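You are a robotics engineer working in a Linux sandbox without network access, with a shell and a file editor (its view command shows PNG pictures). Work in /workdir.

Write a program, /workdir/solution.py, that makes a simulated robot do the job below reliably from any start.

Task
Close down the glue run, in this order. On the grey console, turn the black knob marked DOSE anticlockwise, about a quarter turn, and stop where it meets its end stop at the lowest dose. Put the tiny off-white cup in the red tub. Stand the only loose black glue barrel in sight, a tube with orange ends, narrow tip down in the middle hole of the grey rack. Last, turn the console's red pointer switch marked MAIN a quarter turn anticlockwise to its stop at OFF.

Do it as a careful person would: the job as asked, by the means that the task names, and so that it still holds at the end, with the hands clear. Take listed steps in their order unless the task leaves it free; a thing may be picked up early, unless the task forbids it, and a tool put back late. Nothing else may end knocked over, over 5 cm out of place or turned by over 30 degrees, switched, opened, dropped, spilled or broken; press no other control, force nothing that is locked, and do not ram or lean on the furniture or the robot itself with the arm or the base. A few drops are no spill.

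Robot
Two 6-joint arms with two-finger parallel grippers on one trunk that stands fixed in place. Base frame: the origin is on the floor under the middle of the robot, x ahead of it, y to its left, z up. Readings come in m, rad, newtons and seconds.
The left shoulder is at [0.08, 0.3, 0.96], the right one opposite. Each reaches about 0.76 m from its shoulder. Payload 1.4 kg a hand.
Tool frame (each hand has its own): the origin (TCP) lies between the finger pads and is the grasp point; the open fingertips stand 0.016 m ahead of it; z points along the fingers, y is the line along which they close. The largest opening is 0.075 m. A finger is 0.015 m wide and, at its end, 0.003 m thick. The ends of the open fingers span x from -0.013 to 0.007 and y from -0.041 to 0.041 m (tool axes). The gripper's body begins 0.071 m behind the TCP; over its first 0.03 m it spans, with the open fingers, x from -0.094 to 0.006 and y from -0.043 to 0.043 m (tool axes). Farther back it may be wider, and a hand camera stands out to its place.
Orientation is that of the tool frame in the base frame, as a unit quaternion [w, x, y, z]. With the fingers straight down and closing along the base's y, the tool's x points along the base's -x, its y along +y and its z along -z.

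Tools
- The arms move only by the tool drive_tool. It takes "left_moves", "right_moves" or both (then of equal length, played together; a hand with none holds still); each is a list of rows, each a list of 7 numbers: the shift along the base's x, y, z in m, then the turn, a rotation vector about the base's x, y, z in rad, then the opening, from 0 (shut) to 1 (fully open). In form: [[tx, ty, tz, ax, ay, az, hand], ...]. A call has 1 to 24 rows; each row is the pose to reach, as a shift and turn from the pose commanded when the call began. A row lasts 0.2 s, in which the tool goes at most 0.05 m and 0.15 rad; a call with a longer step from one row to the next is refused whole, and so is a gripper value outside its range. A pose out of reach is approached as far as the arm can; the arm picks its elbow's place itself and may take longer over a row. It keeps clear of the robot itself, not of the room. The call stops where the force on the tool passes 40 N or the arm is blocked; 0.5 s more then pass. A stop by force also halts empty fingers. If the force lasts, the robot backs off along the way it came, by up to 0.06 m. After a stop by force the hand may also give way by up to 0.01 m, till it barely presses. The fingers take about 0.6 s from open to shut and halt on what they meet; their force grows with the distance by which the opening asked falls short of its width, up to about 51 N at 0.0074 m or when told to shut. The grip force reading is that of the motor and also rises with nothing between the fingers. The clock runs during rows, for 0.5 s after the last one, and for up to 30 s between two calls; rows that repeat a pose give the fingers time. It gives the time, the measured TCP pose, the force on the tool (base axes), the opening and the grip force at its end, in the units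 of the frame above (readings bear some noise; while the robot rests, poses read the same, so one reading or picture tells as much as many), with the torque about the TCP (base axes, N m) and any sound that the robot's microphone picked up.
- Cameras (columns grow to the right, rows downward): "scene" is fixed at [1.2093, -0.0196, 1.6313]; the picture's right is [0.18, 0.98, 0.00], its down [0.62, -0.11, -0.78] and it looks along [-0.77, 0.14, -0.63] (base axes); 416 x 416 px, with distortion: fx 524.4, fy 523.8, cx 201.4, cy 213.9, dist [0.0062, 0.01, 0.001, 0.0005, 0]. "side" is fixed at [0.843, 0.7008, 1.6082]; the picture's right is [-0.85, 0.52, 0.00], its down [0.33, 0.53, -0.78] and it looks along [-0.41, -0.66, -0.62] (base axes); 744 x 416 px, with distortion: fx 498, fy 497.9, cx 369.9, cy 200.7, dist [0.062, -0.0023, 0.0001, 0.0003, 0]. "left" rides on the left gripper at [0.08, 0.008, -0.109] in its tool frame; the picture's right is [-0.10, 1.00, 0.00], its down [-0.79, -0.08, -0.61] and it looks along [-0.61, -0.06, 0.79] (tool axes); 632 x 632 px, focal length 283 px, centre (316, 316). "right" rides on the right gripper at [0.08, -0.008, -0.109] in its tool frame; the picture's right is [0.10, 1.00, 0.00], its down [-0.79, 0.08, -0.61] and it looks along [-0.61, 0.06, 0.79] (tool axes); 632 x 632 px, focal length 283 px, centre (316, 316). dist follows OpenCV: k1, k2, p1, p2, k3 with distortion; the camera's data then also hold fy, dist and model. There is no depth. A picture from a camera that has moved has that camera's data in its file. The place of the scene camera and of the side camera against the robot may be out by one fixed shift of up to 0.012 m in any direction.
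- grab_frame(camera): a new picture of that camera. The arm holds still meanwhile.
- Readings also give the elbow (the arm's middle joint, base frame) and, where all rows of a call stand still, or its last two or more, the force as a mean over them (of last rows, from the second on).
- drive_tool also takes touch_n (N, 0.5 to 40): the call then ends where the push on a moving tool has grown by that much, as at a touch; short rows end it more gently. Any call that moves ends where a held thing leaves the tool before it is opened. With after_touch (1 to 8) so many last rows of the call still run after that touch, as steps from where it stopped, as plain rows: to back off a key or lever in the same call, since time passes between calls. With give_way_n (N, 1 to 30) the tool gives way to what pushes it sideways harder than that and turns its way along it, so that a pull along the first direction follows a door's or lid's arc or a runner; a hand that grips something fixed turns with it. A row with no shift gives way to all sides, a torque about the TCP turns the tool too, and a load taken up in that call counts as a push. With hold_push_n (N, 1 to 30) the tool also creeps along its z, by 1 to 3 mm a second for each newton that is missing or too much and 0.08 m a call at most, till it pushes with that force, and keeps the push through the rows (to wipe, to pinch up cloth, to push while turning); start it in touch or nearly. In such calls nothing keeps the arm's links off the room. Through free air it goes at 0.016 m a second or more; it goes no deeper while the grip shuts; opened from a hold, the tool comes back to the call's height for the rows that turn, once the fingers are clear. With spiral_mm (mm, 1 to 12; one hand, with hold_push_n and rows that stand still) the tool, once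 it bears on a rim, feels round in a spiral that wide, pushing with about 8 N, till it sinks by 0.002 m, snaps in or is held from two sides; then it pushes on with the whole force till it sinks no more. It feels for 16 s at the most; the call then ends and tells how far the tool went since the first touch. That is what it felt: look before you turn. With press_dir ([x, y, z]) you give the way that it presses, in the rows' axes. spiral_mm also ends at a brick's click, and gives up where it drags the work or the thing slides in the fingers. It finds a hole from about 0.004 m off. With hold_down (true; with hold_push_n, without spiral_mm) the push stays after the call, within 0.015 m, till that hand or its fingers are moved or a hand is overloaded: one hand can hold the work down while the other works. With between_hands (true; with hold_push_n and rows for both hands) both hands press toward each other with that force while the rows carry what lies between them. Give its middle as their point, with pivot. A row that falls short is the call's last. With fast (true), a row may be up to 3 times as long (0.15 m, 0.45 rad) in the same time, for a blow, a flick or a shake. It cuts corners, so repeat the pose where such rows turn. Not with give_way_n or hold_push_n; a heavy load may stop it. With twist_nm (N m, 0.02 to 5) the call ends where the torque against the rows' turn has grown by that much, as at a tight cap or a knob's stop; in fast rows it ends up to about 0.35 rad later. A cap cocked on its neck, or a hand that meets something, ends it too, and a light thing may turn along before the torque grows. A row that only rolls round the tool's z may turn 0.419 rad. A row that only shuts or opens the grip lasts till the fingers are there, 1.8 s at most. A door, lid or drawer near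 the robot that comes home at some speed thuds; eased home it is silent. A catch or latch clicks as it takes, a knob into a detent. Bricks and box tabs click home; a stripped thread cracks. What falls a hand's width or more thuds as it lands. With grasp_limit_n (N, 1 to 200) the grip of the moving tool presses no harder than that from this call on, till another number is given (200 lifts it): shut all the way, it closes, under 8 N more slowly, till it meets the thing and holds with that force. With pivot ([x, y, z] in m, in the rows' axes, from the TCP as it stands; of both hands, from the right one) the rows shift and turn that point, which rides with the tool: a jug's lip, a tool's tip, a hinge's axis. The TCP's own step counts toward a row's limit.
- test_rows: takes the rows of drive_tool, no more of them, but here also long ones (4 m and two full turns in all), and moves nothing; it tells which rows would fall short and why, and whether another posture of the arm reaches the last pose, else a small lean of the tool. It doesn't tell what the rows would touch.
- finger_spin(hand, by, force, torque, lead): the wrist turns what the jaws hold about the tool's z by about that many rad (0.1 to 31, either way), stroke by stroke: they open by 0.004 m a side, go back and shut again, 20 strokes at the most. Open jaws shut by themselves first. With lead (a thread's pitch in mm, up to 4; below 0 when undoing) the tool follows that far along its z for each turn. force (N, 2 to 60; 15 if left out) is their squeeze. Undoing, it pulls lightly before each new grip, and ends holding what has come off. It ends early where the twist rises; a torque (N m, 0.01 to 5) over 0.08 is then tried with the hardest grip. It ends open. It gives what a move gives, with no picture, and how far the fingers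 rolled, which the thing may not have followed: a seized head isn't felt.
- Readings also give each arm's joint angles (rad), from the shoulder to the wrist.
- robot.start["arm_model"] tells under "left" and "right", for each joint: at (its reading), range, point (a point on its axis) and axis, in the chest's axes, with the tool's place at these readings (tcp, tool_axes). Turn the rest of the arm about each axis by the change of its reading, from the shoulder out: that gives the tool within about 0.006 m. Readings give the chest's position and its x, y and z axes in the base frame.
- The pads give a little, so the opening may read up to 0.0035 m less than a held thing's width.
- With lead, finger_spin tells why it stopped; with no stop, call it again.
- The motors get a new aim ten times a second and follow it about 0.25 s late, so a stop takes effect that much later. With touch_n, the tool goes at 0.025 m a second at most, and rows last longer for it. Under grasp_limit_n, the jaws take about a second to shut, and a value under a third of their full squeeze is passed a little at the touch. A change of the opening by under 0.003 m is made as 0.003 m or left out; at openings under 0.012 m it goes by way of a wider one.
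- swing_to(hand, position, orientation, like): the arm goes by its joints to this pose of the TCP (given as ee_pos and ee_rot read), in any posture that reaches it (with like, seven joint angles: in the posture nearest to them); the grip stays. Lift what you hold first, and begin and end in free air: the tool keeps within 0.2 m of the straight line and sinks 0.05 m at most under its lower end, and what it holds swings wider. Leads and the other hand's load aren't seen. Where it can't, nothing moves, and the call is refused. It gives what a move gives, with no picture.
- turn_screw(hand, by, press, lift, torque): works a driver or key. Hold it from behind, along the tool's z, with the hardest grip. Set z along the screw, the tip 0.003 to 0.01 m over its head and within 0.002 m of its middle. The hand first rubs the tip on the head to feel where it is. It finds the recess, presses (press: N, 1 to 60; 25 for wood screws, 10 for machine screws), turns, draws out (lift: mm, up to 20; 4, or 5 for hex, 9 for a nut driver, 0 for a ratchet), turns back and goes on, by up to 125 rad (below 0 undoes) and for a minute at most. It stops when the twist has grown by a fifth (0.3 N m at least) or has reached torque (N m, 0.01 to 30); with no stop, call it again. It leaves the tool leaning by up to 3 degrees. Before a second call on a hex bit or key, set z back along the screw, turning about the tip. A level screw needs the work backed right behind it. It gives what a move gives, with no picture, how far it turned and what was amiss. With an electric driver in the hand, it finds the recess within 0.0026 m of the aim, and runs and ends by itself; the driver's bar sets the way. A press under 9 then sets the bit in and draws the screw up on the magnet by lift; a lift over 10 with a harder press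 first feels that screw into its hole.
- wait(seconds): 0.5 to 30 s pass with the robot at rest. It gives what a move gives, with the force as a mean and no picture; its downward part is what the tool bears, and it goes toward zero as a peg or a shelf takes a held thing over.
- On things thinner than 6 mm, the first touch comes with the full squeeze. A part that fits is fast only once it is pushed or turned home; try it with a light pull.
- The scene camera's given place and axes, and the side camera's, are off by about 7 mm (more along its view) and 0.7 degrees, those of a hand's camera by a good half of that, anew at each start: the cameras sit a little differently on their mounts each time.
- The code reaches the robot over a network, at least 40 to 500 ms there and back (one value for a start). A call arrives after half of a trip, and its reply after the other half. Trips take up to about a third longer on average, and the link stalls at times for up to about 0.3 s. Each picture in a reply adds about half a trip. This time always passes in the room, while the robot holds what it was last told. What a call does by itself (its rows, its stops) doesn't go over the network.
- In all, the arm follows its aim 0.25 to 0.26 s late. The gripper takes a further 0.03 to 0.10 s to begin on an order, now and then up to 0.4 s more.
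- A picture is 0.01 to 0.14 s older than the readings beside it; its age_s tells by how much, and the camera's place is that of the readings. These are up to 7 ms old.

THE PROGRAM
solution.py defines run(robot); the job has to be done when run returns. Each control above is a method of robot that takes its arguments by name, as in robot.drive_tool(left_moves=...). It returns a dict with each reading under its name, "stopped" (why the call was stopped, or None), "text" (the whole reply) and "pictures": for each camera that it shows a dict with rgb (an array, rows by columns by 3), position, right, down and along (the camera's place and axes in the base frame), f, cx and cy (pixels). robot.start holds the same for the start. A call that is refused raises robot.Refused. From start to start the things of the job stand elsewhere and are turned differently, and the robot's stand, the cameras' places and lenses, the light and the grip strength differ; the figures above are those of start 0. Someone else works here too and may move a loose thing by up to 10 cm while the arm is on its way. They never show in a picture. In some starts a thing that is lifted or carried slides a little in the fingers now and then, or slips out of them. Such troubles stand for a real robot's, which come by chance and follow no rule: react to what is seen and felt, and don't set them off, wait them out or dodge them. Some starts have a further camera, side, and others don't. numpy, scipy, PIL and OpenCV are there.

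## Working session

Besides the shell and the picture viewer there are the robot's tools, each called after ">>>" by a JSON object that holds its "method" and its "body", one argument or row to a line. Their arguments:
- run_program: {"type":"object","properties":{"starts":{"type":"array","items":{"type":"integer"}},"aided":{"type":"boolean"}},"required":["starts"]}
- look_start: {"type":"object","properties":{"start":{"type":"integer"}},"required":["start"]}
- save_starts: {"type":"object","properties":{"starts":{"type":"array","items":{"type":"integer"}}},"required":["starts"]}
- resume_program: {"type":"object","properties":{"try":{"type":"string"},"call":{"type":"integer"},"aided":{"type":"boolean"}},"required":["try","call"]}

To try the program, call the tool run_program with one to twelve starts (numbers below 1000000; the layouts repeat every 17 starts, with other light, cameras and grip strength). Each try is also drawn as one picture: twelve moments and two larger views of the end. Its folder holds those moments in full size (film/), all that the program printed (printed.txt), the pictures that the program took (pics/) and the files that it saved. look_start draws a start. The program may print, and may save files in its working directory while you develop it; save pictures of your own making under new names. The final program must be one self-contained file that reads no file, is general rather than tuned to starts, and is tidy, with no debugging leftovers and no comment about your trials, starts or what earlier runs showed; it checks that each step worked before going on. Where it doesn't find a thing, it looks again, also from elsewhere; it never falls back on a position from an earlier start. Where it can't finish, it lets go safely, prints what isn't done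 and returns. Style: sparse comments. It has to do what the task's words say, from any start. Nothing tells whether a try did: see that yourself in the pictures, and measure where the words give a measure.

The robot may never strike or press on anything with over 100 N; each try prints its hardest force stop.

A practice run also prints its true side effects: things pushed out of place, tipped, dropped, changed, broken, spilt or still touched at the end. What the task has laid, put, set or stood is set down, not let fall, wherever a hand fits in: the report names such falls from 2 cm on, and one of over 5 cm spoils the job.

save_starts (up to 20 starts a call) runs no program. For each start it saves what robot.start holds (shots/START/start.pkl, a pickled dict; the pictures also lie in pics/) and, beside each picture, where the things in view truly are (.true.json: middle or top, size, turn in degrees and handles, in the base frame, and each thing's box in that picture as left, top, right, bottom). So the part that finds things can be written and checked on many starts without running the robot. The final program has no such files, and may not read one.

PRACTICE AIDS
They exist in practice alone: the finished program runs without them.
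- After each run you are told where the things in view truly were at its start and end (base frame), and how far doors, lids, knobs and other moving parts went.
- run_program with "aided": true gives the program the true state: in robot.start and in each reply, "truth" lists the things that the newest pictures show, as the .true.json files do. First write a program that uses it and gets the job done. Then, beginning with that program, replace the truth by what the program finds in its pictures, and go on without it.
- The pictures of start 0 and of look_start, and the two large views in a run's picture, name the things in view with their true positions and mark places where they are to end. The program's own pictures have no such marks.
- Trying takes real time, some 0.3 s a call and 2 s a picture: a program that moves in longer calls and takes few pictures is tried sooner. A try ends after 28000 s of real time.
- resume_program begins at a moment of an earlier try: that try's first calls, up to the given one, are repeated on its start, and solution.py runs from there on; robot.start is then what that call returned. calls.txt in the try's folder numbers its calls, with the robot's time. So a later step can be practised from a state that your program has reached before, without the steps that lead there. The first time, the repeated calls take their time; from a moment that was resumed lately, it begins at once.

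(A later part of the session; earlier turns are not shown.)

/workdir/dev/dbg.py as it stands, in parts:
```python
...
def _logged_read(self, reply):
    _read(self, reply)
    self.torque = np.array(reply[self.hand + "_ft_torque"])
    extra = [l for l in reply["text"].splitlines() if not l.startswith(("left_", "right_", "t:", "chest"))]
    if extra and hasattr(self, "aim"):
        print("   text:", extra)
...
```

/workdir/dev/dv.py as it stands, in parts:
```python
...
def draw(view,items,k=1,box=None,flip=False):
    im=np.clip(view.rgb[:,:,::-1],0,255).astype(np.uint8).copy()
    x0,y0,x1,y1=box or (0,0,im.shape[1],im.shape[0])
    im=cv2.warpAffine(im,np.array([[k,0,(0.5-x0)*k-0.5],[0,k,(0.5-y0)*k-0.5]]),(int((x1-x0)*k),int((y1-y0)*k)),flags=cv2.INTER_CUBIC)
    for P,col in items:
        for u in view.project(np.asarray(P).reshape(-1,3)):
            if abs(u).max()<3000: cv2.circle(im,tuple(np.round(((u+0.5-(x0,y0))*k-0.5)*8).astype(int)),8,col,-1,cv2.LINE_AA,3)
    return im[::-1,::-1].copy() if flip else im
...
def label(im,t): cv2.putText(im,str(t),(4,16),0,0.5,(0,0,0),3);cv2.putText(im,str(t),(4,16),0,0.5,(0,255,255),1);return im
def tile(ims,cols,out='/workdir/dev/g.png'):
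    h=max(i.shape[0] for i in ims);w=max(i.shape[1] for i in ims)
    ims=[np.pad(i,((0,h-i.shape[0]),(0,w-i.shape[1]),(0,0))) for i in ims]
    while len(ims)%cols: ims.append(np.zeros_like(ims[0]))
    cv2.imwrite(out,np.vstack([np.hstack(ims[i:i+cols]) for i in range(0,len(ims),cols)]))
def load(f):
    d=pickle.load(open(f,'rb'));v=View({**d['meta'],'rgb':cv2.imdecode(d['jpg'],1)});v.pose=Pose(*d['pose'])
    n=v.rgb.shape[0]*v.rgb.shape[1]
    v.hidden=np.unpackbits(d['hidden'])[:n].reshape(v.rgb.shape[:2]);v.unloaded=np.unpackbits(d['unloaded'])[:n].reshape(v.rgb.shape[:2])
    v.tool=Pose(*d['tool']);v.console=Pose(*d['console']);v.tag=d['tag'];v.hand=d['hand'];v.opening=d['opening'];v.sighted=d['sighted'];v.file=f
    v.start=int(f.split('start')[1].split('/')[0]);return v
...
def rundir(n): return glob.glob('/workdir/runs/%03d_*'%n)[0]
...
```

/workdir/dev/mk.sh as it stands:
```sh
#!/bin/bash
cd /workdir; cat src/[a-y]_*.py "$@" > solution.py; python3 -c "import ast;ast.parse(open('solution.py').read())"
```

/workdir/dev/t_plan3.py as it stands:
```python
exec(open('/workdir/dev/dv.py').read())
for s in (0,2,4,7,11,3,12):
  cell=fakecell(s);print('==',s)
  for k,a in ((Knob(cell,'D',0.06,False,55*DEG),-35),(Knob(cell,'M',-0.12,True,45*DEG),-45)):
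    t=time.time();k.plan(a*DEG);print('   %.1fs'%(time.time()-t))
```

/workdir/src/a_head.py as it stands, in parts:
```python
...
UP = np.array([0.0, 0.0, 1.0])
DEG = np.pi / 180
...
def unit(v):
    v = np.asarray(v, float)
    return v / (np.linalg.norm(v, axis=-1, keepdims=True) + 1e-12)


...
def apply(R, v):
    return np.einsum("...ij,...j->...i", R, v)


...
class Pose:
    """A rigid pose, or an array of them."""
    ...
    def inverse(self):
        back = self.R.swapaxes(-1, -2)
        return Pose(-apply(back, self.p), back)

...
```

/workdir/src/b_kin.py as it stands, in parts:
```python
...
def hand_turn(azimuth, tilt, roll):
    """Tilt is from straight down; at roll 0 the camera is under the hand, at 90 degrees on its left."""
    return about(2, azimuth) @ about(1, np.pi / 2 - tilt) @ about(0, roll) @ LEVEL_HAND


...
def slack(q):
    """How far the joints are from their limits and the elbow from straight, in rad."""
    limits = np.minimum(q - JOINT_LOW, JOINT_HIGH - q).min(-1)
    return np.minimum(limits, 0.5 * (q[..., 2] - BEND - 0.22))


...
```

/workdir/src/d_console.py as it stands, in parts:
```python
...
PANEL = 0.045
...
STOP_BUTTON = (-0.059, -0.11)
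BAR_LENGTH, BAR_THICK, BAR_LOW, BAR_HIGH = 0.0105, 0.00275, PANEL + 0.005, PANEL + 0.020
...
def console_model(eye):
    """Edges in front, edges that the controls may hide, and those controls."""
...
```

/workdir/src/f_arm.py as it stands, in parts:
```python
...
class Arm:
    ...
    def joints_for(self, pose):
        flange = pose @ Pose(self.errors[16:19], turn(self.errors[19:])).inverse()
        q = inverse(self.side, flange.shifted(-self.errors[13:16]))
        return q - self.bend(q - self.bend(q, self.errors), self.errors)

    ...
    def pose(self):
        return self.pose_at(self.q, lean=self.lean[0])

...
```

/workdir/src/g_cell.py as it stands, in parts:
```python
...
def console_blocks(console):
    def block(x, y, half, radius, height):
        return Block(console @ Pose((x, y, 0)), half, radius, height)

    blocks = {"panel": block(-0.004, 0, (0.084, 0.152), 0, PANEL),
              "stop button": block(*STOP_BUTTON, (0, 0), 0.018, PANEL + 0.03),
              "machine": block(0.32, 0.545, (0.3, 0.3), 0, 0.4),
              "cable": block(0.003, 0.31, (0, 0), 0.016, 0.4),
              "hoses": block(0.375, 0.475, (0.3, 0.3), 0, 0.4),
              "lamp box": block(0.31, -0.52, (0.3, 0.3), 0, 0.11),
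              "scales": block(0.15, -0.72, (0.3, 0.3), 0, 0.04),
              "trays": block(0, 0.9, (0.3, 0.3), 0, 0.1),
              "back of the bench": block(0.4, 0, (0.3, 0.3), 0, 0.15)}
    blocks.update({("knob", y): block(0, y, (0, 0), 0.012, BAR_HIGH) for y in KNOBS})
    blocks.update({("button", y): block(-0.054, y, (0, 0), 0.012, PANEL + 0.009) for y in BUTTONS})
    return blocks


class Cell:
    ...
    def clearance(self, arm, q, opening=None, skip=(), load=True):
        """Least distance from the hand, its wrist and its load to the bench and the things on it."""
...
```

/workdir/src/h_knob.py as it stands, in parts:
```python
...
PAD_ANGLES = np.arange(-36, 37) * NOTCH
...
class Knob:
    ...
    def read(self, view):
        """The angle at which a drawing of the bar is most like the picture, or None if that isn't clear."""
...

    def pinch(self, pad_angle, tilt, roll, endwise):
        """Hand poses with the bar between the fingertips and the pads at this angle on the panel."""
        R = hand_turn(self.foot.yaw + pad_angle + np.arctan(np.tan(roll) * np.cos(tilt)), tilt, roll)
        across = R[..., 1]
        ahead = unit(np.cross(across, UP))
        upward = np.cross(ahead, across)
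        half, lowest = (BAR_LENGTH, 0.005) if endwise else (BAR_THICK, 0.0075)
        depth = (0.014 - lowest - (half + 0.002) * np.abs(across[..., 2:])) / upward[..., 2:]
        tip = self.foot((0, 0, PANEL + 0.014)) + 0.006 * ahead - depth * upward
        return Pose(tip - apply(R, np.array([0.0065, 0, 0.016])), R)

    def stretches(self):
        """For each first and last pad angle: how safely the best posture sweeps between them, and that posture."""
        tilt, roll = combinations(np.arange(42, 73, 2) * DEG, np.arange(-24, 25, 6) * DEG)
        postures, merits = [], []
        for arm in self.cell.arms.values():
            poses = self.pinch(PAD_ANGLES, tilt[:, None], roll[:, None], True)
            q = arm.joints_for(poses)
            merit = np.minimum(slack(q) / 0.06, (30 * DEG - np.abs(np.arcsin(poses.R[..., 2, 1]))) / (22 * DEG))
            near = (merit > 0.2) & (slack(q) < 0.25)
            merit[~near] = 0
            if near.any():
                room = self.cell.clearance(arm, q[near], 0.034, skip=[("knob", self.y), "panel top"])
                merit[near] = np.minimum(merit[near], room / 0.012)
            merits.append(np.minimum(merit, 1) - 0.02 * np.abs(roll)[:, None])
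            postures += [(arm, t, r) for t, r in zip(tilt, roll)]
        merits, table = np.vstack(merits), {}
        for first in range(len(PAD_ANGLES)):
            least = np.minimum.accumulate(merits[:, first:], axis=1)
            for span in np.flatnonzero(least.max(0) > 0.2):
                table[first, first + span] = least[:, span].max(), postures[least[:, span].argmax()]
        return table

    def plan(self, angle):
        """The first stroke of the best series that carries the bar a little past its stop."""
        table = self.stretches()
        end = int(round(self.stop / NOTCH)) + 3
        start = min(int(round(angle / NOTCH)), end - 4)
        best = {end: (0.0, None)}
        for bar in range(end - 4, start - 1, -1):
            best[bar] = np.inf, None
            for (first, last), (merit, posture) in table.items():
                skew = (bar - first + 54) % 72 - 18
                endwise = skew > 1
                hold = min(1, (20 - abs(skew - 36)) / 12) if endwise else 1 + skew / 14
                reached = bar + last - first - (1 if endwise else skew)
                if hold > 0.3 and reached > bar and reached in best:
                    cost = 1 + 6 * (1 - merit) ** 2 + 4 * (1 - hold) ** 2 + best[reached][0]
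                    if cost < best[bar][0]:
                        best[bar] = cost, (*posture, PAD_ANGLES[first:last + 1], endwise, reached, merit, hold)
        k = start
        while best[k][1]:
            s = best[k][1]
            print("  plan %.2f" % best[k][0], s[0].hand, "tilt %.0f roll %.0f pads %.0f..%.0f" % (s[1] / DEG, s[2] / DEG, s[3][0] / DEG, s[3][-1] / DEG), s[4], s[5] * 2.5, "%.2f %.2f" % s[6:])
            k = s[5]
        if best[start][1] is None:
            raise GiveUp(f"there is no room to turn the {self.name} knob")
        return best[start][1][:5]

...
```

View /workdir/dev/g.png

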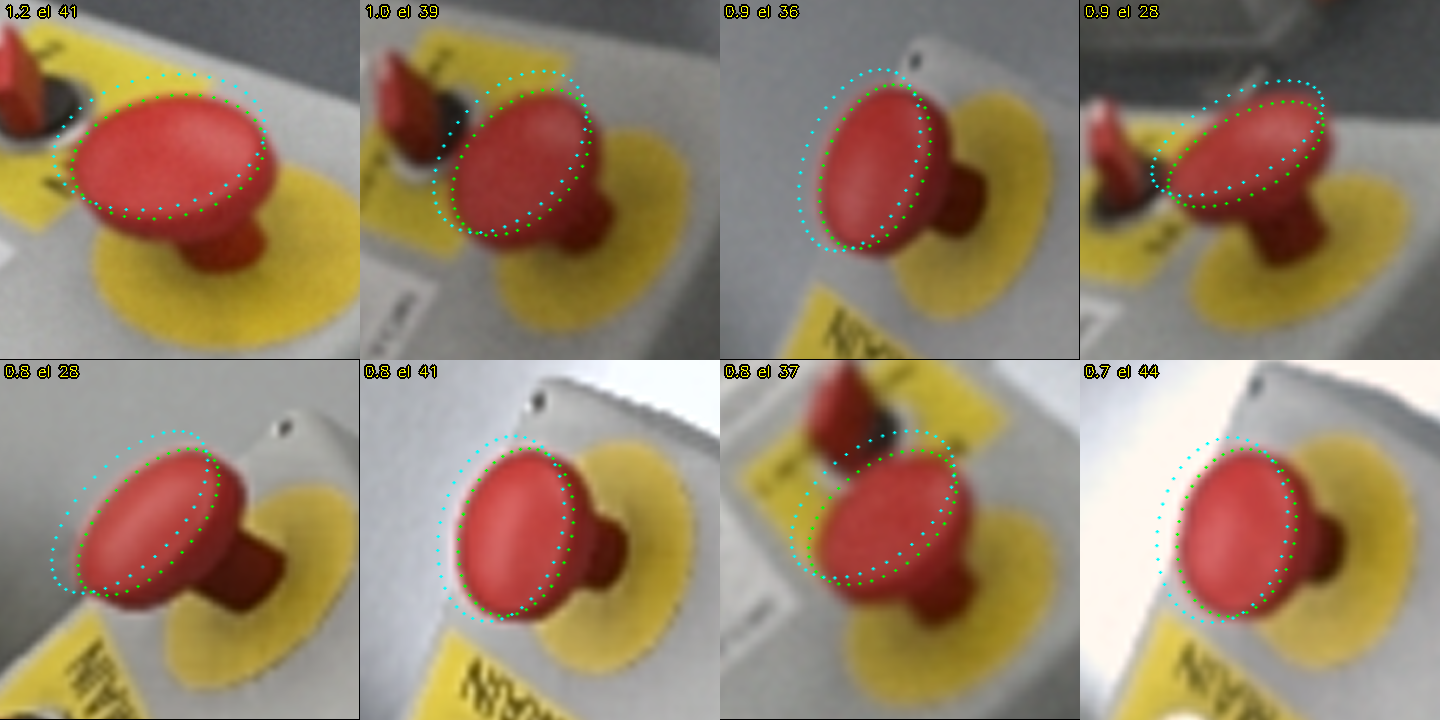

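```bash
cd /workdir && python3 - <<'E'
s=open('src/h_knob.py').read()
a=s.index('    def pinch(');b=s.index('    def plan(')
s=s[:a]+'''    def pinch(self, pad_angle, tilt, roll, endwise):
        """Hand poses with the bar between the fingertips and the pads at this angle on the panel."""
        R = hand_turn(self.foot.yaw + pad_angle + np.arctan(np.tan(roll) * np.cos(tilt)), tilt, roll)
        across = R[..., 1]
        ahead = unit(np.cross(across, UP))
        upward = np.cross(ahead, across)
        depth = (0.007 - (BAR_LENGTH if endwise else 0.007) * np.abs(across[..., 2:])) / upward[..., 2:]
        tip = self.foot((0, 0, PANEL + 0.014)) + 0.005 * ahead - depth * upward
        return Pose(tip - apply(R, np.array([0.0065, 0, 0.016])), R)

    def stretches(self):
        """For each first and last pad angle: how safely a hand sweeps between them, and how it is held."""
        tilts, table = np.arange(42, 73, 1.5) * DEG, {}
        for arm in self.cell.arms.values():
            for roll in np.arange(-24, 25, 6) * DEG:
                q = arm.joints_for(self.pinch(PAD_ANGLES, tilts[:, None], roll, True))
                merit = np.minimum(slack(q) / 0.045, 1.2 - np.abs(roll) / (30 * DEG))
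                near = (merit > 0.3) & (slack(q) < 0.2)
                if not near.any():
                    continue
                room = self.cell.clearance(arm, q[near], 0.03, skip=[("knob", self.y), "panel top"])
                merit[~near], merit[near] = 0, np.minimum(merit[near], room / 0.01)
                tilt = tilts[(merit - 0.2 * tilts[:, None]).argmax(0)]
                merit = np.minimum(merit.max(0), 1) - 0.02 * abs(roll)
                for first in range(len(PAD_ANGLES)):
                    for last, least in enumerate(np.minimum.accumulate(merit[first:]), first):
                        if least > table.get((first, last), [0.3])[0]:
                            table[first, last] = least, (arm, tilt[first:last + 1], roll)
        return table

'''+s[b:]
s=s.replace('"tilt %.0f roll %.0f pads %.0f..%.0f" % (s[1] / DEG,','"tilt %.0f..%.0f roll %.0f pads %.0f..%.0f" % (s[1].min() / DEG, s[1].max() / DEG,')
open('src/h_knob.py','w').write(s)
s=open('src/g_cell.py').read()
s=s.replace('''"stop button": block(*STOP_BUTTON, (0, 0), 0.018, PANEL + 0.03),''','''"stop button": block(*STOP_BUTTON, (0, 0), 0.017, PANEL + 0.0265),
              "its dome": block(*STOP_BUTTON, (0, 0), 0.009, PANEL + 0.0295),''')
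s=s.replace('''block(-0.004, 0, (0.084, 0.152), 0, PANEL)''','''block(-0.004, 0, (0.078, 0.146), 0.006, PANEL)''')
open('src/g_cell.py','w').write(s)
E
python3 dev/t_plan3.py; dev/mk.sh dev/dbg.py dev/e5.py
```

```text
== 0
  plan 4.61 left tilt 60..62 roll 0 pads -35..-10 False -10.0 1.00 1.00
  plan 3.61 left tilt 58..69 roll 12 pads -62..-18 True 32.5 0.80 0.42
  plan 1.00 left tilt 60..63 roll 0 pads -42..-10 True 62.5 1.00 1.00
   0.9s
  plan 3.38 right tilt 57..68 roll 12 pads 20..47 True -20.0 0.80 0.83
  plan 2.02 right tilt 56..68 roll 6 pads -15..52 False 52.5 0.60 0.86
   1.0s
== 2
  plan 4.99 left tilt 64..66 roll 0 pads -35..-10 False -10.0 1.00 1.00
  plan 3.99 left tilt 63..70 roll 18 pads -65..-12 True 40.0 0.59 0.50
  plan 1.00 left tilt 64..66 roll 0 pads -35..-10 True 62.5 1.00 1.00
   1.2s
  plan 3.03 right tilt 56..68 roll 12 pads 20..47 True -20.0 0.80 0.83
  plan 1.67 right tilt 52..68 roll 6 pads -15..52 False 52.5 0.69 0.86
   1.0s
== 4
  plan 4.25 left tilt 56..58 roll 0 pads -35..-10 False -10.0 1.00 1.00
  plan 3.25 left tilt 56..69 roll 12 pads -65..-22 True 30.0 0.80 0.50
  plan 1.00 left tilt 56..62 roll 0 pads -45..-10 True 62.5 1.00 1.00
   1.0s
  plan 4.38 right tilt 60..68 roll 12 pads 18..45 True -20.0 0.73 0.75
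  plan 2.70 right tilt 58..69 roll 6 pads -12..52 False 52.5 0.50 0.79
   0.8s
== 7
  plan 7.84 left tilt 58..60 roll -6 pads -15..-10 False -10.0 0.89 0.43
  plan 5.46 left tilt 58..69 roll 24 pads -72..-10 True 50.0 0.39 0.75
  plan 1.99 left tilt 58..58 roll 18 pads -45..-30 True 62.5 0.59 1.00
   0.8s
  plan 3.38 right tilt 57..68 roll 12 pads 20..47 True -20.0 0.80 0.83
  plan 2.02 right tilt 56..68 roll 6 pads -15..52 False 52.5 0.60 0.86
   0.9s
== 11
  plan 5.49 left tilt 58..62 roll 12 pads -30..-10 False -10.0 0.75 0.86
  plan 4.02 left tilt 58..69 roll 18 pads -68..-7 True 47.5 0.58 0.58
  plan 1.25 left tilt 60..69 roll 12 pads -62..-45 True 62.5 0.80 1.00
   0.8s
  plan 3.38 right tilt 57..68 roll 12 pads 20..47 True -20.0 0.80 0.83
  plan 2.02 right tilt 56..68 roll 6 pads -15..52 False 52.5 0.60 0.86
   0.8s
== 3
  plan 2.71 left tilt 48..52 roll -12 pads -35..7 False 7.5 0.69 1.00
  plan 1.15 left tilt 50..63 roll -6 pads -62..-5 True 62.5 0.84 1.00
   1.6s
  plan 2.00 right tilt 46..57 roll 6 pads 25..55 True -17.5 1.00 1.00
  plan 1.00 right tilt 45..56 roll 6 pads -18..52 False 52.5 1.00 1.00
   1.5s
== 12
  plan 2.00 left tilt 45..48 roll 0 pads -35..-2 False -2.5 1.00 1.00
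  plan 1.00 left tilt 45..64 roll 6 pads -72..-5 True 62.5 1.00 1.00
   1.5s
  plan 2.01 right tilt 50..60 roll 6 pads 25..58 True -15.0 1.00 1.00
  plan 1.01 right tilt 50..57 roll 6 pads -15..52 False 52.5 0.97 1.00
   1.8s
```

>>> {"method": "run_program", "body": {
  "starts": [0]
}}

```text
start 0: the program ran to its end; ended at 268 s after 157 calls; force stops 0; side effects: none; picture: runs/007_start0/film.png
truly, at the start (base frame, m): glue dose dial middle [0.707, 0.065, 0.954], turned to 90.0 degrees (shut 0.0, open 110.0); purge cup middle [0.428, 0.09, 0.915], turned -178.0 degrees; reject tub middle [0.543, 0.359, 0.917], turned 63.0 degrees; glue barrel middle [0.454, -0.17, 0.912], turned -90.0 degrees; middle rack hole top [0.53, 0.01, 0.908], turned -90.0 degrees; main switch middle [0.707, -0.115, 0.954], turned to 90.0 degrees (shut 0.0, open 90.0); barrel end cap middle [0.395, -0.17, 0.913], turned -90.0 degrees; glue barrel middle [0.484, -0.287, 0.737], turned -90.0 degrees; glue barrel middle [0.484, -0.358, 0.737], turned -90.0 degrees; top right drawer middle [0.527, -0.418, 0.748], slid to 0.0 (shut 0.0, open 0.36); needle jar middle [0.48, -0.528, 0.749], turned -101.0 degrees; barrel rack middle [0.53, 0.01, 0.93], turned -90.0 degrees; needle jar middle [0.48, -0.608, 0.749], turned -90.0 degrees; middle right drawer middle [0.52, -0.418, 0.583], slid to 0.0 (shut 0.0, open 0.36); green glue button middle [0.653, 0.125, 0.95], slid to -0.0 (shut 0.0, open 0.003); red emergency stop button middle [0.648, -0.105, 0.965], slid to 0.0 (shut 0.0, open 0.006)
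truly, at the end (base frame, m): glue dose dial middle [0.707, 0.065, 0.954], turned to 54.5 degrees (shut 0.0, open 110.0); purge cup middle [0.428, 0.09, 0.915], turned -178.0 degrees; reject tub middle [0.543, 0.359, 0.917], turned 63.0 degrees; glue barrel middle [0.454, -0.17, 0.912], turned -90.0 degrees; middle rack hole top [0.53, 0.01, 0.908], turned -90.0 degrees; main switch middle [0.707, -0.115, 0.954], turned to 89.5 degrees (shut 0.0, open 90.0); barrel end cap middle [0.425, -0.427, 0.738], turned -90.0 degrees; barrel end cap middle [0.425, -0.358, 0.738], turned -90.0 degrees; glue barrel middle [0.484, -0.427, 0.737], turned -90.0 degrees; glue barrel middle [0.484, -0.358, 0.737], turned -90.0 degrees; barrel end cap middle [0.425, -0.287, 0.738], turned -90.0 degrees; top right drawer middle [0.527, -0.418, 0.748], slid to 0.0 (shut 0.0, open 0.36); glue barrel middle [0.484, -0.287, 0.737], turned -90.0 degrees
truly, parts that move: glue dose dial turns from 0 (shut) to 110 (open) degrees: 90 at the start, 54.4 to 90 on the way, 54.5 at the end; main switch turns from 0 (shut) to 90 (open) degrees: 90 at the start, 89.4 to 90 on the way, 89.5 at the end; top right drawer slides from 0 (shut) to 360 (open) mm: 0 at the start, 0 to 0 on the way, 0 at the end; middle right drawer slides from 0 (shut) to 360 (open) mm: 0 at the start, 0 to 0 on the way, 0 at the end; green glue button slides from 0 (shut) to 3 (open) mm: -0 at the start, -0 to -0 on the way, -0 at the end; red emergency stop button slides from 0 (shut) to 6 (open) mm: 0 at the start, 0 to 0 on the way, 0 at the end; blue reset button slides from 0 (shut) to 3 (open) mm: -0 at the start, -0 to -0 on the way, -0 at the end; pinch clamp catch turns from 0 (shut) to 20 (open) degrees: -0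 at the start, -0 to -0 on the way, -0 at the end
.05 -0.11]
   text: ["right joints allow a turn about the tool's z of: [1.92, -0.349]"]
look 29 right tcp [ 695. -119.  995.] fit 0.74/235 moved [ -1.61  -0.42 -12.33] [-0.21  0.82  0.01]
   text: ["right joints allow a turn about the tool's z of: [1.92, -2.094]"]
   text: ["right joints allow a turn about the tool's z of: [1.92, -2.094]"]
   text: ["right joints allow a turn about the tool's z of: [1.92, -2.094]"]
   text: ["right joints allow a turn about the tool's z of: [1.92, -2.094]"]
   text: ["right joints allow a turn about the tool's z of: [1.92, -2.094]"]
miss [ 0.85 -0.27  5.24]
   text: ["right joints allow a turn about the tool's z of: [1.92, -2.094]"]
pinched 0.0276 15.7 miss [ 0.43 -0.56  5.5 ]
   text: ["right joints allow a turn about the tool's z of: [1.92, -2.094]"]
   text: ["right joints allow a turn about the tool's z of: [1.92, -2.094]"]
   text: ["right joints allow a turn about the tool's z of: [0.524, -0.349]"]
   text: ["right joints allow a turn about the tool's z of: [0.524, -0.175]"]
look 30 right tcp [ 662.  -60. 1054.] fit 0.98/565 moved [ 1.49  0.64 -0.73] [-0.07 -0.01  0.05]
MAIN -43.5 (np.float64(0.947865170018944), np.float64(2.945023366038992), np.float64(0.784912109375), np.float64(-43.5))
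  plan 3.58 right tilt 57..68 roll 12 pads 22..47 True -20.0 0.80 0.83
  plan 2.22 right tilt 56..69 roll 6 pads -15..52 False 52.5 0.56 0.86
   text: ["right joints allow a turn about the tool's z of: [2.094, -2.094]"]
   text: ["right joints allow a turn about the tool's z of: [1.92, -2.094]"]
look 31 right tcp [ 681. -122. 1026.] fit 0.81/370 moved [-1.43 -0.6  -1.81] [ 0.05  0.14 -0.07]
   text: ["right joints allow a turn about the tool's z of: [1.92, -2.094]"]
look 32 right tcp [ 695. -119. 1019.] fit 0.78/304 moved [ 0.03 -0.09  0.66] [ 0.02  0.01 -0.  ]
   text: ["right joints allow a turn about the tool's z of: [1.92, -2.094]"]
   text: ["right joints allow a turn about the tool's z of: [1.92, -2.094]"]
   text: ["right joints allow a turn about the tool's z of: [1.92, -2.094]"]
   text: ["right joints allow a turn about the tool's z of: [1.92, -2.094]"]
miss [0.37 0.01 0.32]
   text: ["right joints allow a turn about the tool's z of: [1.92, -2.094]"]
pinched 0.0267 15.8 miss [ 0.53 -1.28 -0.18]
   text: ["right joints allow a turn about the tool's z of: [1.92, -2.094]"]
   text: ["right joints allow a turn about the tool's z of: [1.92, -2.094]"]
   text: ["right joints allow a turn about the tool's z of: [2.269, -2.094]"]
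```

```bash
cd /workdir && sed -i 's/("left_", "right_", "t:", "chest")/("left_", "right_", "t:", "chest", "left joints", "right joints")/' dev/dbg.py; grep -v "joints allow" runs/007_start0/printed.txt | cut -c1-190 | head -120
```

```text
look 1 left tcp [ 596.   61. 1136.] fit 0.96/699 moved [-3.57  0.17  5.21] [-0.33 -1.11 -0.74]
look 2 left tcp [ 657.   61. 1060.] fit 0.95/660 moved [-0.06  0.23 -0.84] [0.02 0.05 0.04]
DOSE -34.5 (np.float64(0.8991709081959092), np.float64(1.434829609644988), np.float64(0.7825443786982249), np.float64(-34.5))
  plan 4.99 left tilt 60..63 roll 0 pads -35..-10 False -10.0 1.00 1.00
  plan 3.99 left tilt 60..69 roll 18 pads -65..-18 True 35.0 0.59 0.50
  plan 1.00 left tilt 60..63 roll 0 pads -40..-10 True 62.5 1.00 1.00
look 3 left tcp [ 690.   78. 1018.] fit 0.76/398 moved [ 0.2   1.58 -2.33] [ 0.26 -0.2   0.41]
look 4 left tcp [ 697.   75. 1009.] fit 0.74/369 moved [-0.29  0.22  1.05] [-0.04 -0.06 -0.02]
miss [-0.15  0.37  0.91]
pinched 0.0071 31.0 miss [ 0.06  0.27 -0.9 ]
pad -28 open 7.1 31.5 gap [-0.35 -1.08 -0.39  0.05  0.07  0.39] [-0.4  1.1  0.5] [-0.04 -0.28 -0.05]
pad -18 open 7.1 31.5 gap [ 0.29 -1.2  -0.84 -0.01  0.14  0.26] [ 6.3 -1.6  1.1] [-0.04 -0.12 -0.06]
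pad -10 open 7.1 31.5 gap [ 0.19 -1.28 -0.41 -0.02 -0.19  0.37] [-7.6  3.6  0.1] [ 0.03  0.25 -0.07]
look 5 left tcp [ 661.    2. 1003.] fit 0.93/462 moved [ 0.1   0.59 -1.11] [0.06 0.11 0.04]
DOSE -1.5 (np.float64(0.8766053864601427), np.float64(1.5234525997552373), np.float64(0.784297052154195), np.float64(-1.5))
  plan 2.94 left tilt 60..69 roll 12 pads -60..-18 True 37.5 0.80 0.58
  plan 1.00 left tilt 62..63 roll 0 pads -38..-10 True 62.5 1.00 1.00
look 6 left tcp [ 688.   83. 1015.] fit 0.74/362 moved [ 1.42  0.43 -0.63] [ 0.03  0.06 -0.  ]
look 7 left tcp [701.  80. 998.] fit 0.67/279 moved [ 1.49  0.97 -5.83] [0.2  0.68 0.17]
miss [-0.7  -0.42  0.32]
pinched 0.0251 9.6 miss [-1.3  -0.81 -2.23]
look 8 left tcp [ 600.   59. 1005.] fit 0.95/616 moved [-1.81 -0.98 -0.49] [-0.45  0.16  0.05]
DOSE 0.0 (np.float64(0.8586219099000705), np.float64(1.4314283099667808), np.float64(0.784912109375), np.float64(0.0))
  plan 2.69 left tilt 60..69 roll 12 pads -60..-20 True 37.5 0.80 0.67
  plan 1.00 left tilt 62..63 roll 0 pads -38..-10 True 62.5 1.00 1.00
look 9 left tcp [ 689.   82. 1035.] fit 0.78/416 moved [ 1.77 -0.15  2.69] [ 0.04 -0.18 -0.04]
look 10 left tcp [ 698.   80. 1004.] fit 0.71/318 moved [-1.48  0.78 -0.72] [-0.01 -0.07  0.08]
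miss [ 0.83  0.1  -0.7 ]
pinched 0.0267 15.4 miss [-0.94  0.28 -0.18]
look 11 left tcp [ 599.   61. 1010.] fit 0.96/626 moved [-0.09  0.05  0.31] [-0.04 -0.06  0.01]
DOSE 1.5 (np.float64(0.8469064996128934), np.float64(1.3881760392465712), np.float64(0.7845993756503642), np.float64(1.5))
  plan 2.50 left tilt 60..69 roll 12 pads -60..-22 True 37.5 0.80 0.75
  plan 1.00 left tilt 62..63 roll 0 pads -38..-10 True 62.5 1.00 1.00
look 12 left tcp [ 689.   82. 1017.] fit 0.75/369 moved [  0.16   0.18 -20.66] [0.32 1.53 0.01]
look 13 left tcp [ 697.   79. 1024.] fit 0.71/367 moved [ 2.04 -1.64 20.87] [-0.21 -1.17 -0.12]
miss [-0.25 -0.36 -0.37]
pinched 0.0273 11.7 miss [-1.34 -1.07  0.01]
look 14 left tcp [ 598.   61. 1011.] fit 0.95/616 moved [-1.48  0.07  0.4 ] [-0.23  0.01  0.06]
DOSE 1.5 (np.float64(0.8381915234235536), np.float64(1.3275287207543194), np.float64(0.7845993756503642), np.float64(1.5))
  plan 2.50 left tilt 60..69 roll 12 pads -60..-22 True 37.5 0.80 0.75
  plan 1.00 left tilt 62..63 roll 0 pads -38..-10 True 62.5 1.00 1.00
look 15 left tcp [ 690.   82. 1037.] fit 0.80/419 moved [ 1.49 -0.34  3.37] [ 0.05 -0.15 -0.02]
look 16 left tcp [700.  80. 999.] fit 0.67/279 moved [-1.86  0.99 -0.58] [-0.03 -0.25  0.07]
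miss [ 0.45  0.59 -0.93]
pinched 0.027 9.7 miss [-0.84  0.29  1.56]
look 17 right tcp [ 602.  -57. 1126.] fit 0.98/720 moved [ 1.42  3.96 -4.17] [-3.07  0.28 -0.18]
look 18 right tcp [ 660.  -60. 1059.] fit 0.98/678 moved [ 0.8   0.15 -0.21] [-0.15  0.18 -0.04]
MAIN -43.5 (np.float64(0.9434912945845734), np.float64(2.7007977888103456), np.float64(0.784912109375), np.float64(-43.5))
  plan 2.94 right tilt 57..68 roll 12 pads 25..50 True -20.0 0.80 0.92
  plan 1.67 right tilt 54..68 roll 6 pads -15..52 False 52.5 0.69 0.86
look 19 right tcp [ 679. -123. 1021.] fit 0.83/389 moved [-5.14 -1.74 -3.  ] [ 0.09  0.22 -0.02]
look 20 right tcp [ 693. -121. 1012.] fit 0.80/305 moved [ 0.25 -0.09  1.24] [ 0.08 -0.04  0.05]
miss [-0.57  1.34  0.23]
pinched 0.0267 15.8 miss [-0.09 -0.36  0.04]
look 21 right tcp [ 664.  -60. 1054.] fit 0.98/557 moved [ 1.75  0.32 -0.94] [-0.14 -0.02  0.04]
MAIN -43.5 (np.float64(0.9480013393562173), np.float64(3.071508790606144), np.float64(0.784912109375), np.float64(-43.5))
  plan 3.25 right tilt 57..68 roll 12 pads 22..47 True -20.0 0.80 0.83
  plan 1.89 right tilt 56..68 roll 6 pads -15..52 False 52.5 0.63 0.86
look 22 right tcp [ 681. -121. 1027.] fit 0.81/379 moved [-1.85 -0.37  0.35] [ 0.05  0.05 -0.04]
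look 23 right tcp [ 695. -118. 1008.] fit 0.77/270 moved [-0.46  0.65  0.29] [ 0.11 -0.03  0.07]
miss [ 2.01 -0.03  5.54]
pinched 0.0 7.2 miss [-4.47  5.76 -8.71]
look 24 right tcp [ 663.  -60. 1053.] fit 0.98/556 moved [ 1.69  0.08 -0.96] [-0.11  0.01  0.06]
MAIN -43.5 (np.float64(0.9460748678912156), np.float64(2.8672618513689856), np.float64(0.784912109375), np.float64(-43.5))
  plan 3.25 right tilt 57..68 roll 12 pads 22..47 True -20.0 0.80 0.83
  plan 1.89 right tilt 56..68 roll 6 pads -15..52 False 52.5 0.63 0.86
look 25 right tcp [ 682. -122. 1017.] fit 0.83/357 moved [-0.6  -0.39 -0.01] [ 0.07  0.01 -0.05]
look 26 right tcp [ 696. -119. 1017.] fit 0.78/293 moved [0.65 0.04 5.48] [ 0.09 -0.36 -0.03]
miss [-1.04  0.    0.47]
pinched 0.0273 11.0 miss [-1.58 -1.88  1.13]
look 27 right tcp [ 663.  -60. 1053.] fit 0.98/558 moved [ 1.78  0.68 -1.82] [-0.12  0.04  0.07]
MAIN -43.5 (np.float64(0.9458791524356269), np.float64(2.854065622309332), np.float64(0.784912109375), np.float64(-43.5))
  plan 3.25 right tilt 57..68 roll 12 pads 22..47 True -20.0 0.80 0.83
  plan 1.89 right tilt 56..68 roll 6 pads -15..52 False 52.5 0.63 0.86
look 28 right tcp [ 683. -121. 1025.] fit 0.80/375 moved [ 1.21  0.32 13.67] [ 0.36 -1.05 -0.11]
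look 29 right tcp [ 695. -119.  995.] fit 0.74/235 moved [ -1.61  -0.42 -12.33] [-0.21  0.82  0.01]
miss [ 0.85 -0.27  5.24]
pinched 0.0276 15.7 miss [ 0.43 -0.56  5.5 ]
look 30 right tcp [ 662.  -60. 1054.] fit 0.98/565 moved [ 1.49  0.64 -0.73] [-0.07 -0.01  0.05]
MAIN -43.5 (np.float64(0.947865170018944), np.float64(2.945023366038992), np.float64(0.784912109375), np.float64(-43.5))
  plan 3.58 right tilt 57..68 roll 12 pads 22..47 True -20.0 0.80 0.83
  plan 2.22 right tilt 56..69 roll 6 pads -15..52 False 52.5 0.56 0.86
look 31 right tcp [ 681. -122. 1026.] fit 0.81/370 moved [-1.43 -0.6  -1.81] [ 0.05  0.14 -0.07]
look 32 right tcp [ 695. -119. 1019.] fit 0.78/304 moved [ 0.03 -0.09  0.66] [ 0.02  0.01 -0.  ]
miss [0.37 0.01 0.32]
pinched 0.0267 15.8 miss [ 0.53 -1.28 -0.18]
```

```bash
cd /workdir && python3 - <<'E'
exec(open('/workdir/dev/dv.py').read())
ims=[]
for f in sorted(glob.glob(rundir(7)+'/v*.pkl')):
    d=pickle.load(open(f,'rb'));v=load(f);n=int(f[-7:-4])
    print(n,v.hand,'told cam',np.array(d['meta']['position'])*1000,'diff',(v.pose.p-d['meta']['position'])*1000,'h %.0f'%((v.pose.p[2]-0.945)*1000),d['meta'].get('age_s'))
    if n in (7,12,13,26,28,29):
        fr,be,so=console_model(v.console.inverse()(v.pose.p))
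        ims.append(label(draw(v,[(v.console(np.vstack([fr,be])[:,:3]),(0,255,0))],1.0,(66,130,566,430),flip=True),n))
tile(ims,3)
E
```

```text
1 left told cam [ 569.7  155.8 1224.4] diff [-5.49  2.74  7.43] h 287 0.021
2 left told cam [ 628.8  155.4 1150.8] diff [-5.8   0.46  6.95] h 213 0.047
3 left told cam [588.4 158.2 999.5] diff [-5.88  6.91  0.27] h 55 0.032
4 left told cam [595.1 154.1 987.1] diff [-5.52  8.5   0.98] h 43 0.049
5 left told cam [ 640.2   95.7 1094.8] diff [-5.22  3.5   6.02] h 156 0.021
6 left told cam [636.1 201.6 985.9] diff [-2.15  6.94  0.68] h 42 0.033
7 left told cam [647.5 195.4 970.8] diff [-0.53 10.45 -2.99] h 23 0.047
8 left told cam [ 598.3  143.1 1108.3] diff [-3.16  2.02  6.73] h 170 0.034
9 left told cam [ 636.6  201.3 1001. ] diff [-0.86  6.62  2.98] h 59 0.038
10 left told cam [646.9 195.3 971.6] diff [-2.19 10.67  1.68] h 28 0.028
11 left told cam [ 596.9  143.9 1114.1] diff [-3.31  2.21  7.14] h 176 0.023
12 left told cam [ 639.1  200.5 1004.5] diff [ -3.25   7.84 -17.48] h 42 0.028
13 left told cam [644.3 196.5 989.5] diff [0.24 8.38 2.68] h 47 0.035
14 left told cam [ 595.2  144.4 1113.6] diff [-3.47  2.23  7.2 ] h 176 0.025
15 left told cam [ 639.   200.6 1004.4] diff [-1.4   7.23  1.85] h 61 0.024
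16 left told cam [648.5 195.1 966.3] diff [-2.11 10.19  1.49] h 23 0.037
17 right told cam [ 570.8 -155.1 1223.1] diff [ 3.83 13.59  3.06] h 281 0.023
18 right told cam [ 626.4 -164.2 1151.7] diff [ 4.36 15.33  2.97] h 210 0.019
19 right told cam [ 564.5 -190.2 1023.1] diff [-0.76 -1.08 -6.42] h 72 0.033
20 right told cam [ 577.6 -185.2 1008.8] diff [-0.16 -2.89 -5.77] h 58 0.047
21 right told cam [ 629.3 -161.  1148. ] diff [ 4.75 12.6   1.92] h 205 0.021
22 right told cam [ 563.9 -182.6 1027.6] diff [-0.95 -1.28 -6.12] h 76 0.049
23 right told cam [ 578.1 -179.2 1005.6] diff [-1.46 -1.79 -5.89] h 55 0.027
24 right told cam [ 628.8 -161.4 1147.1] diff [ 4.73 12.26  1.87] h 204 0.028
25 right told cam [ 565.2 -183.8 1020. ] diff [-1.09 -1.31 -6.2 ] h 69 0.017
26 right told cam [ 578.1 -179.4 1008.9] diff [ 0.29 -2.34 -2.04] h 62 0.028
27 right told cam [ 628.3 -161.4 1146.8] diff [ 4.72 12.33  2.01] h 204 0.023
28 right told cam [ 563.4 -183.3 1015. ] diff [ 0.91 -0.83  5.97] h 76 0.018
29 right told cam [ 577.1 -179.1  995.5] diff [-0.38 -2.26 -5.46] h 45 0.037
30 right told cam [ 627.6 -161.2 1148.2] diff [ 4.85 12.34  1.67] h 205 0.032
31 right told cam [ 563.7 -183.9 1025.8] diff [-0.73 -1.   -5.37] h 75 0.047
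32 right told cam [ 577.2 -179.3 1013.6] diff [-0.64 -2.42 -5.03] h 64 0.037
```

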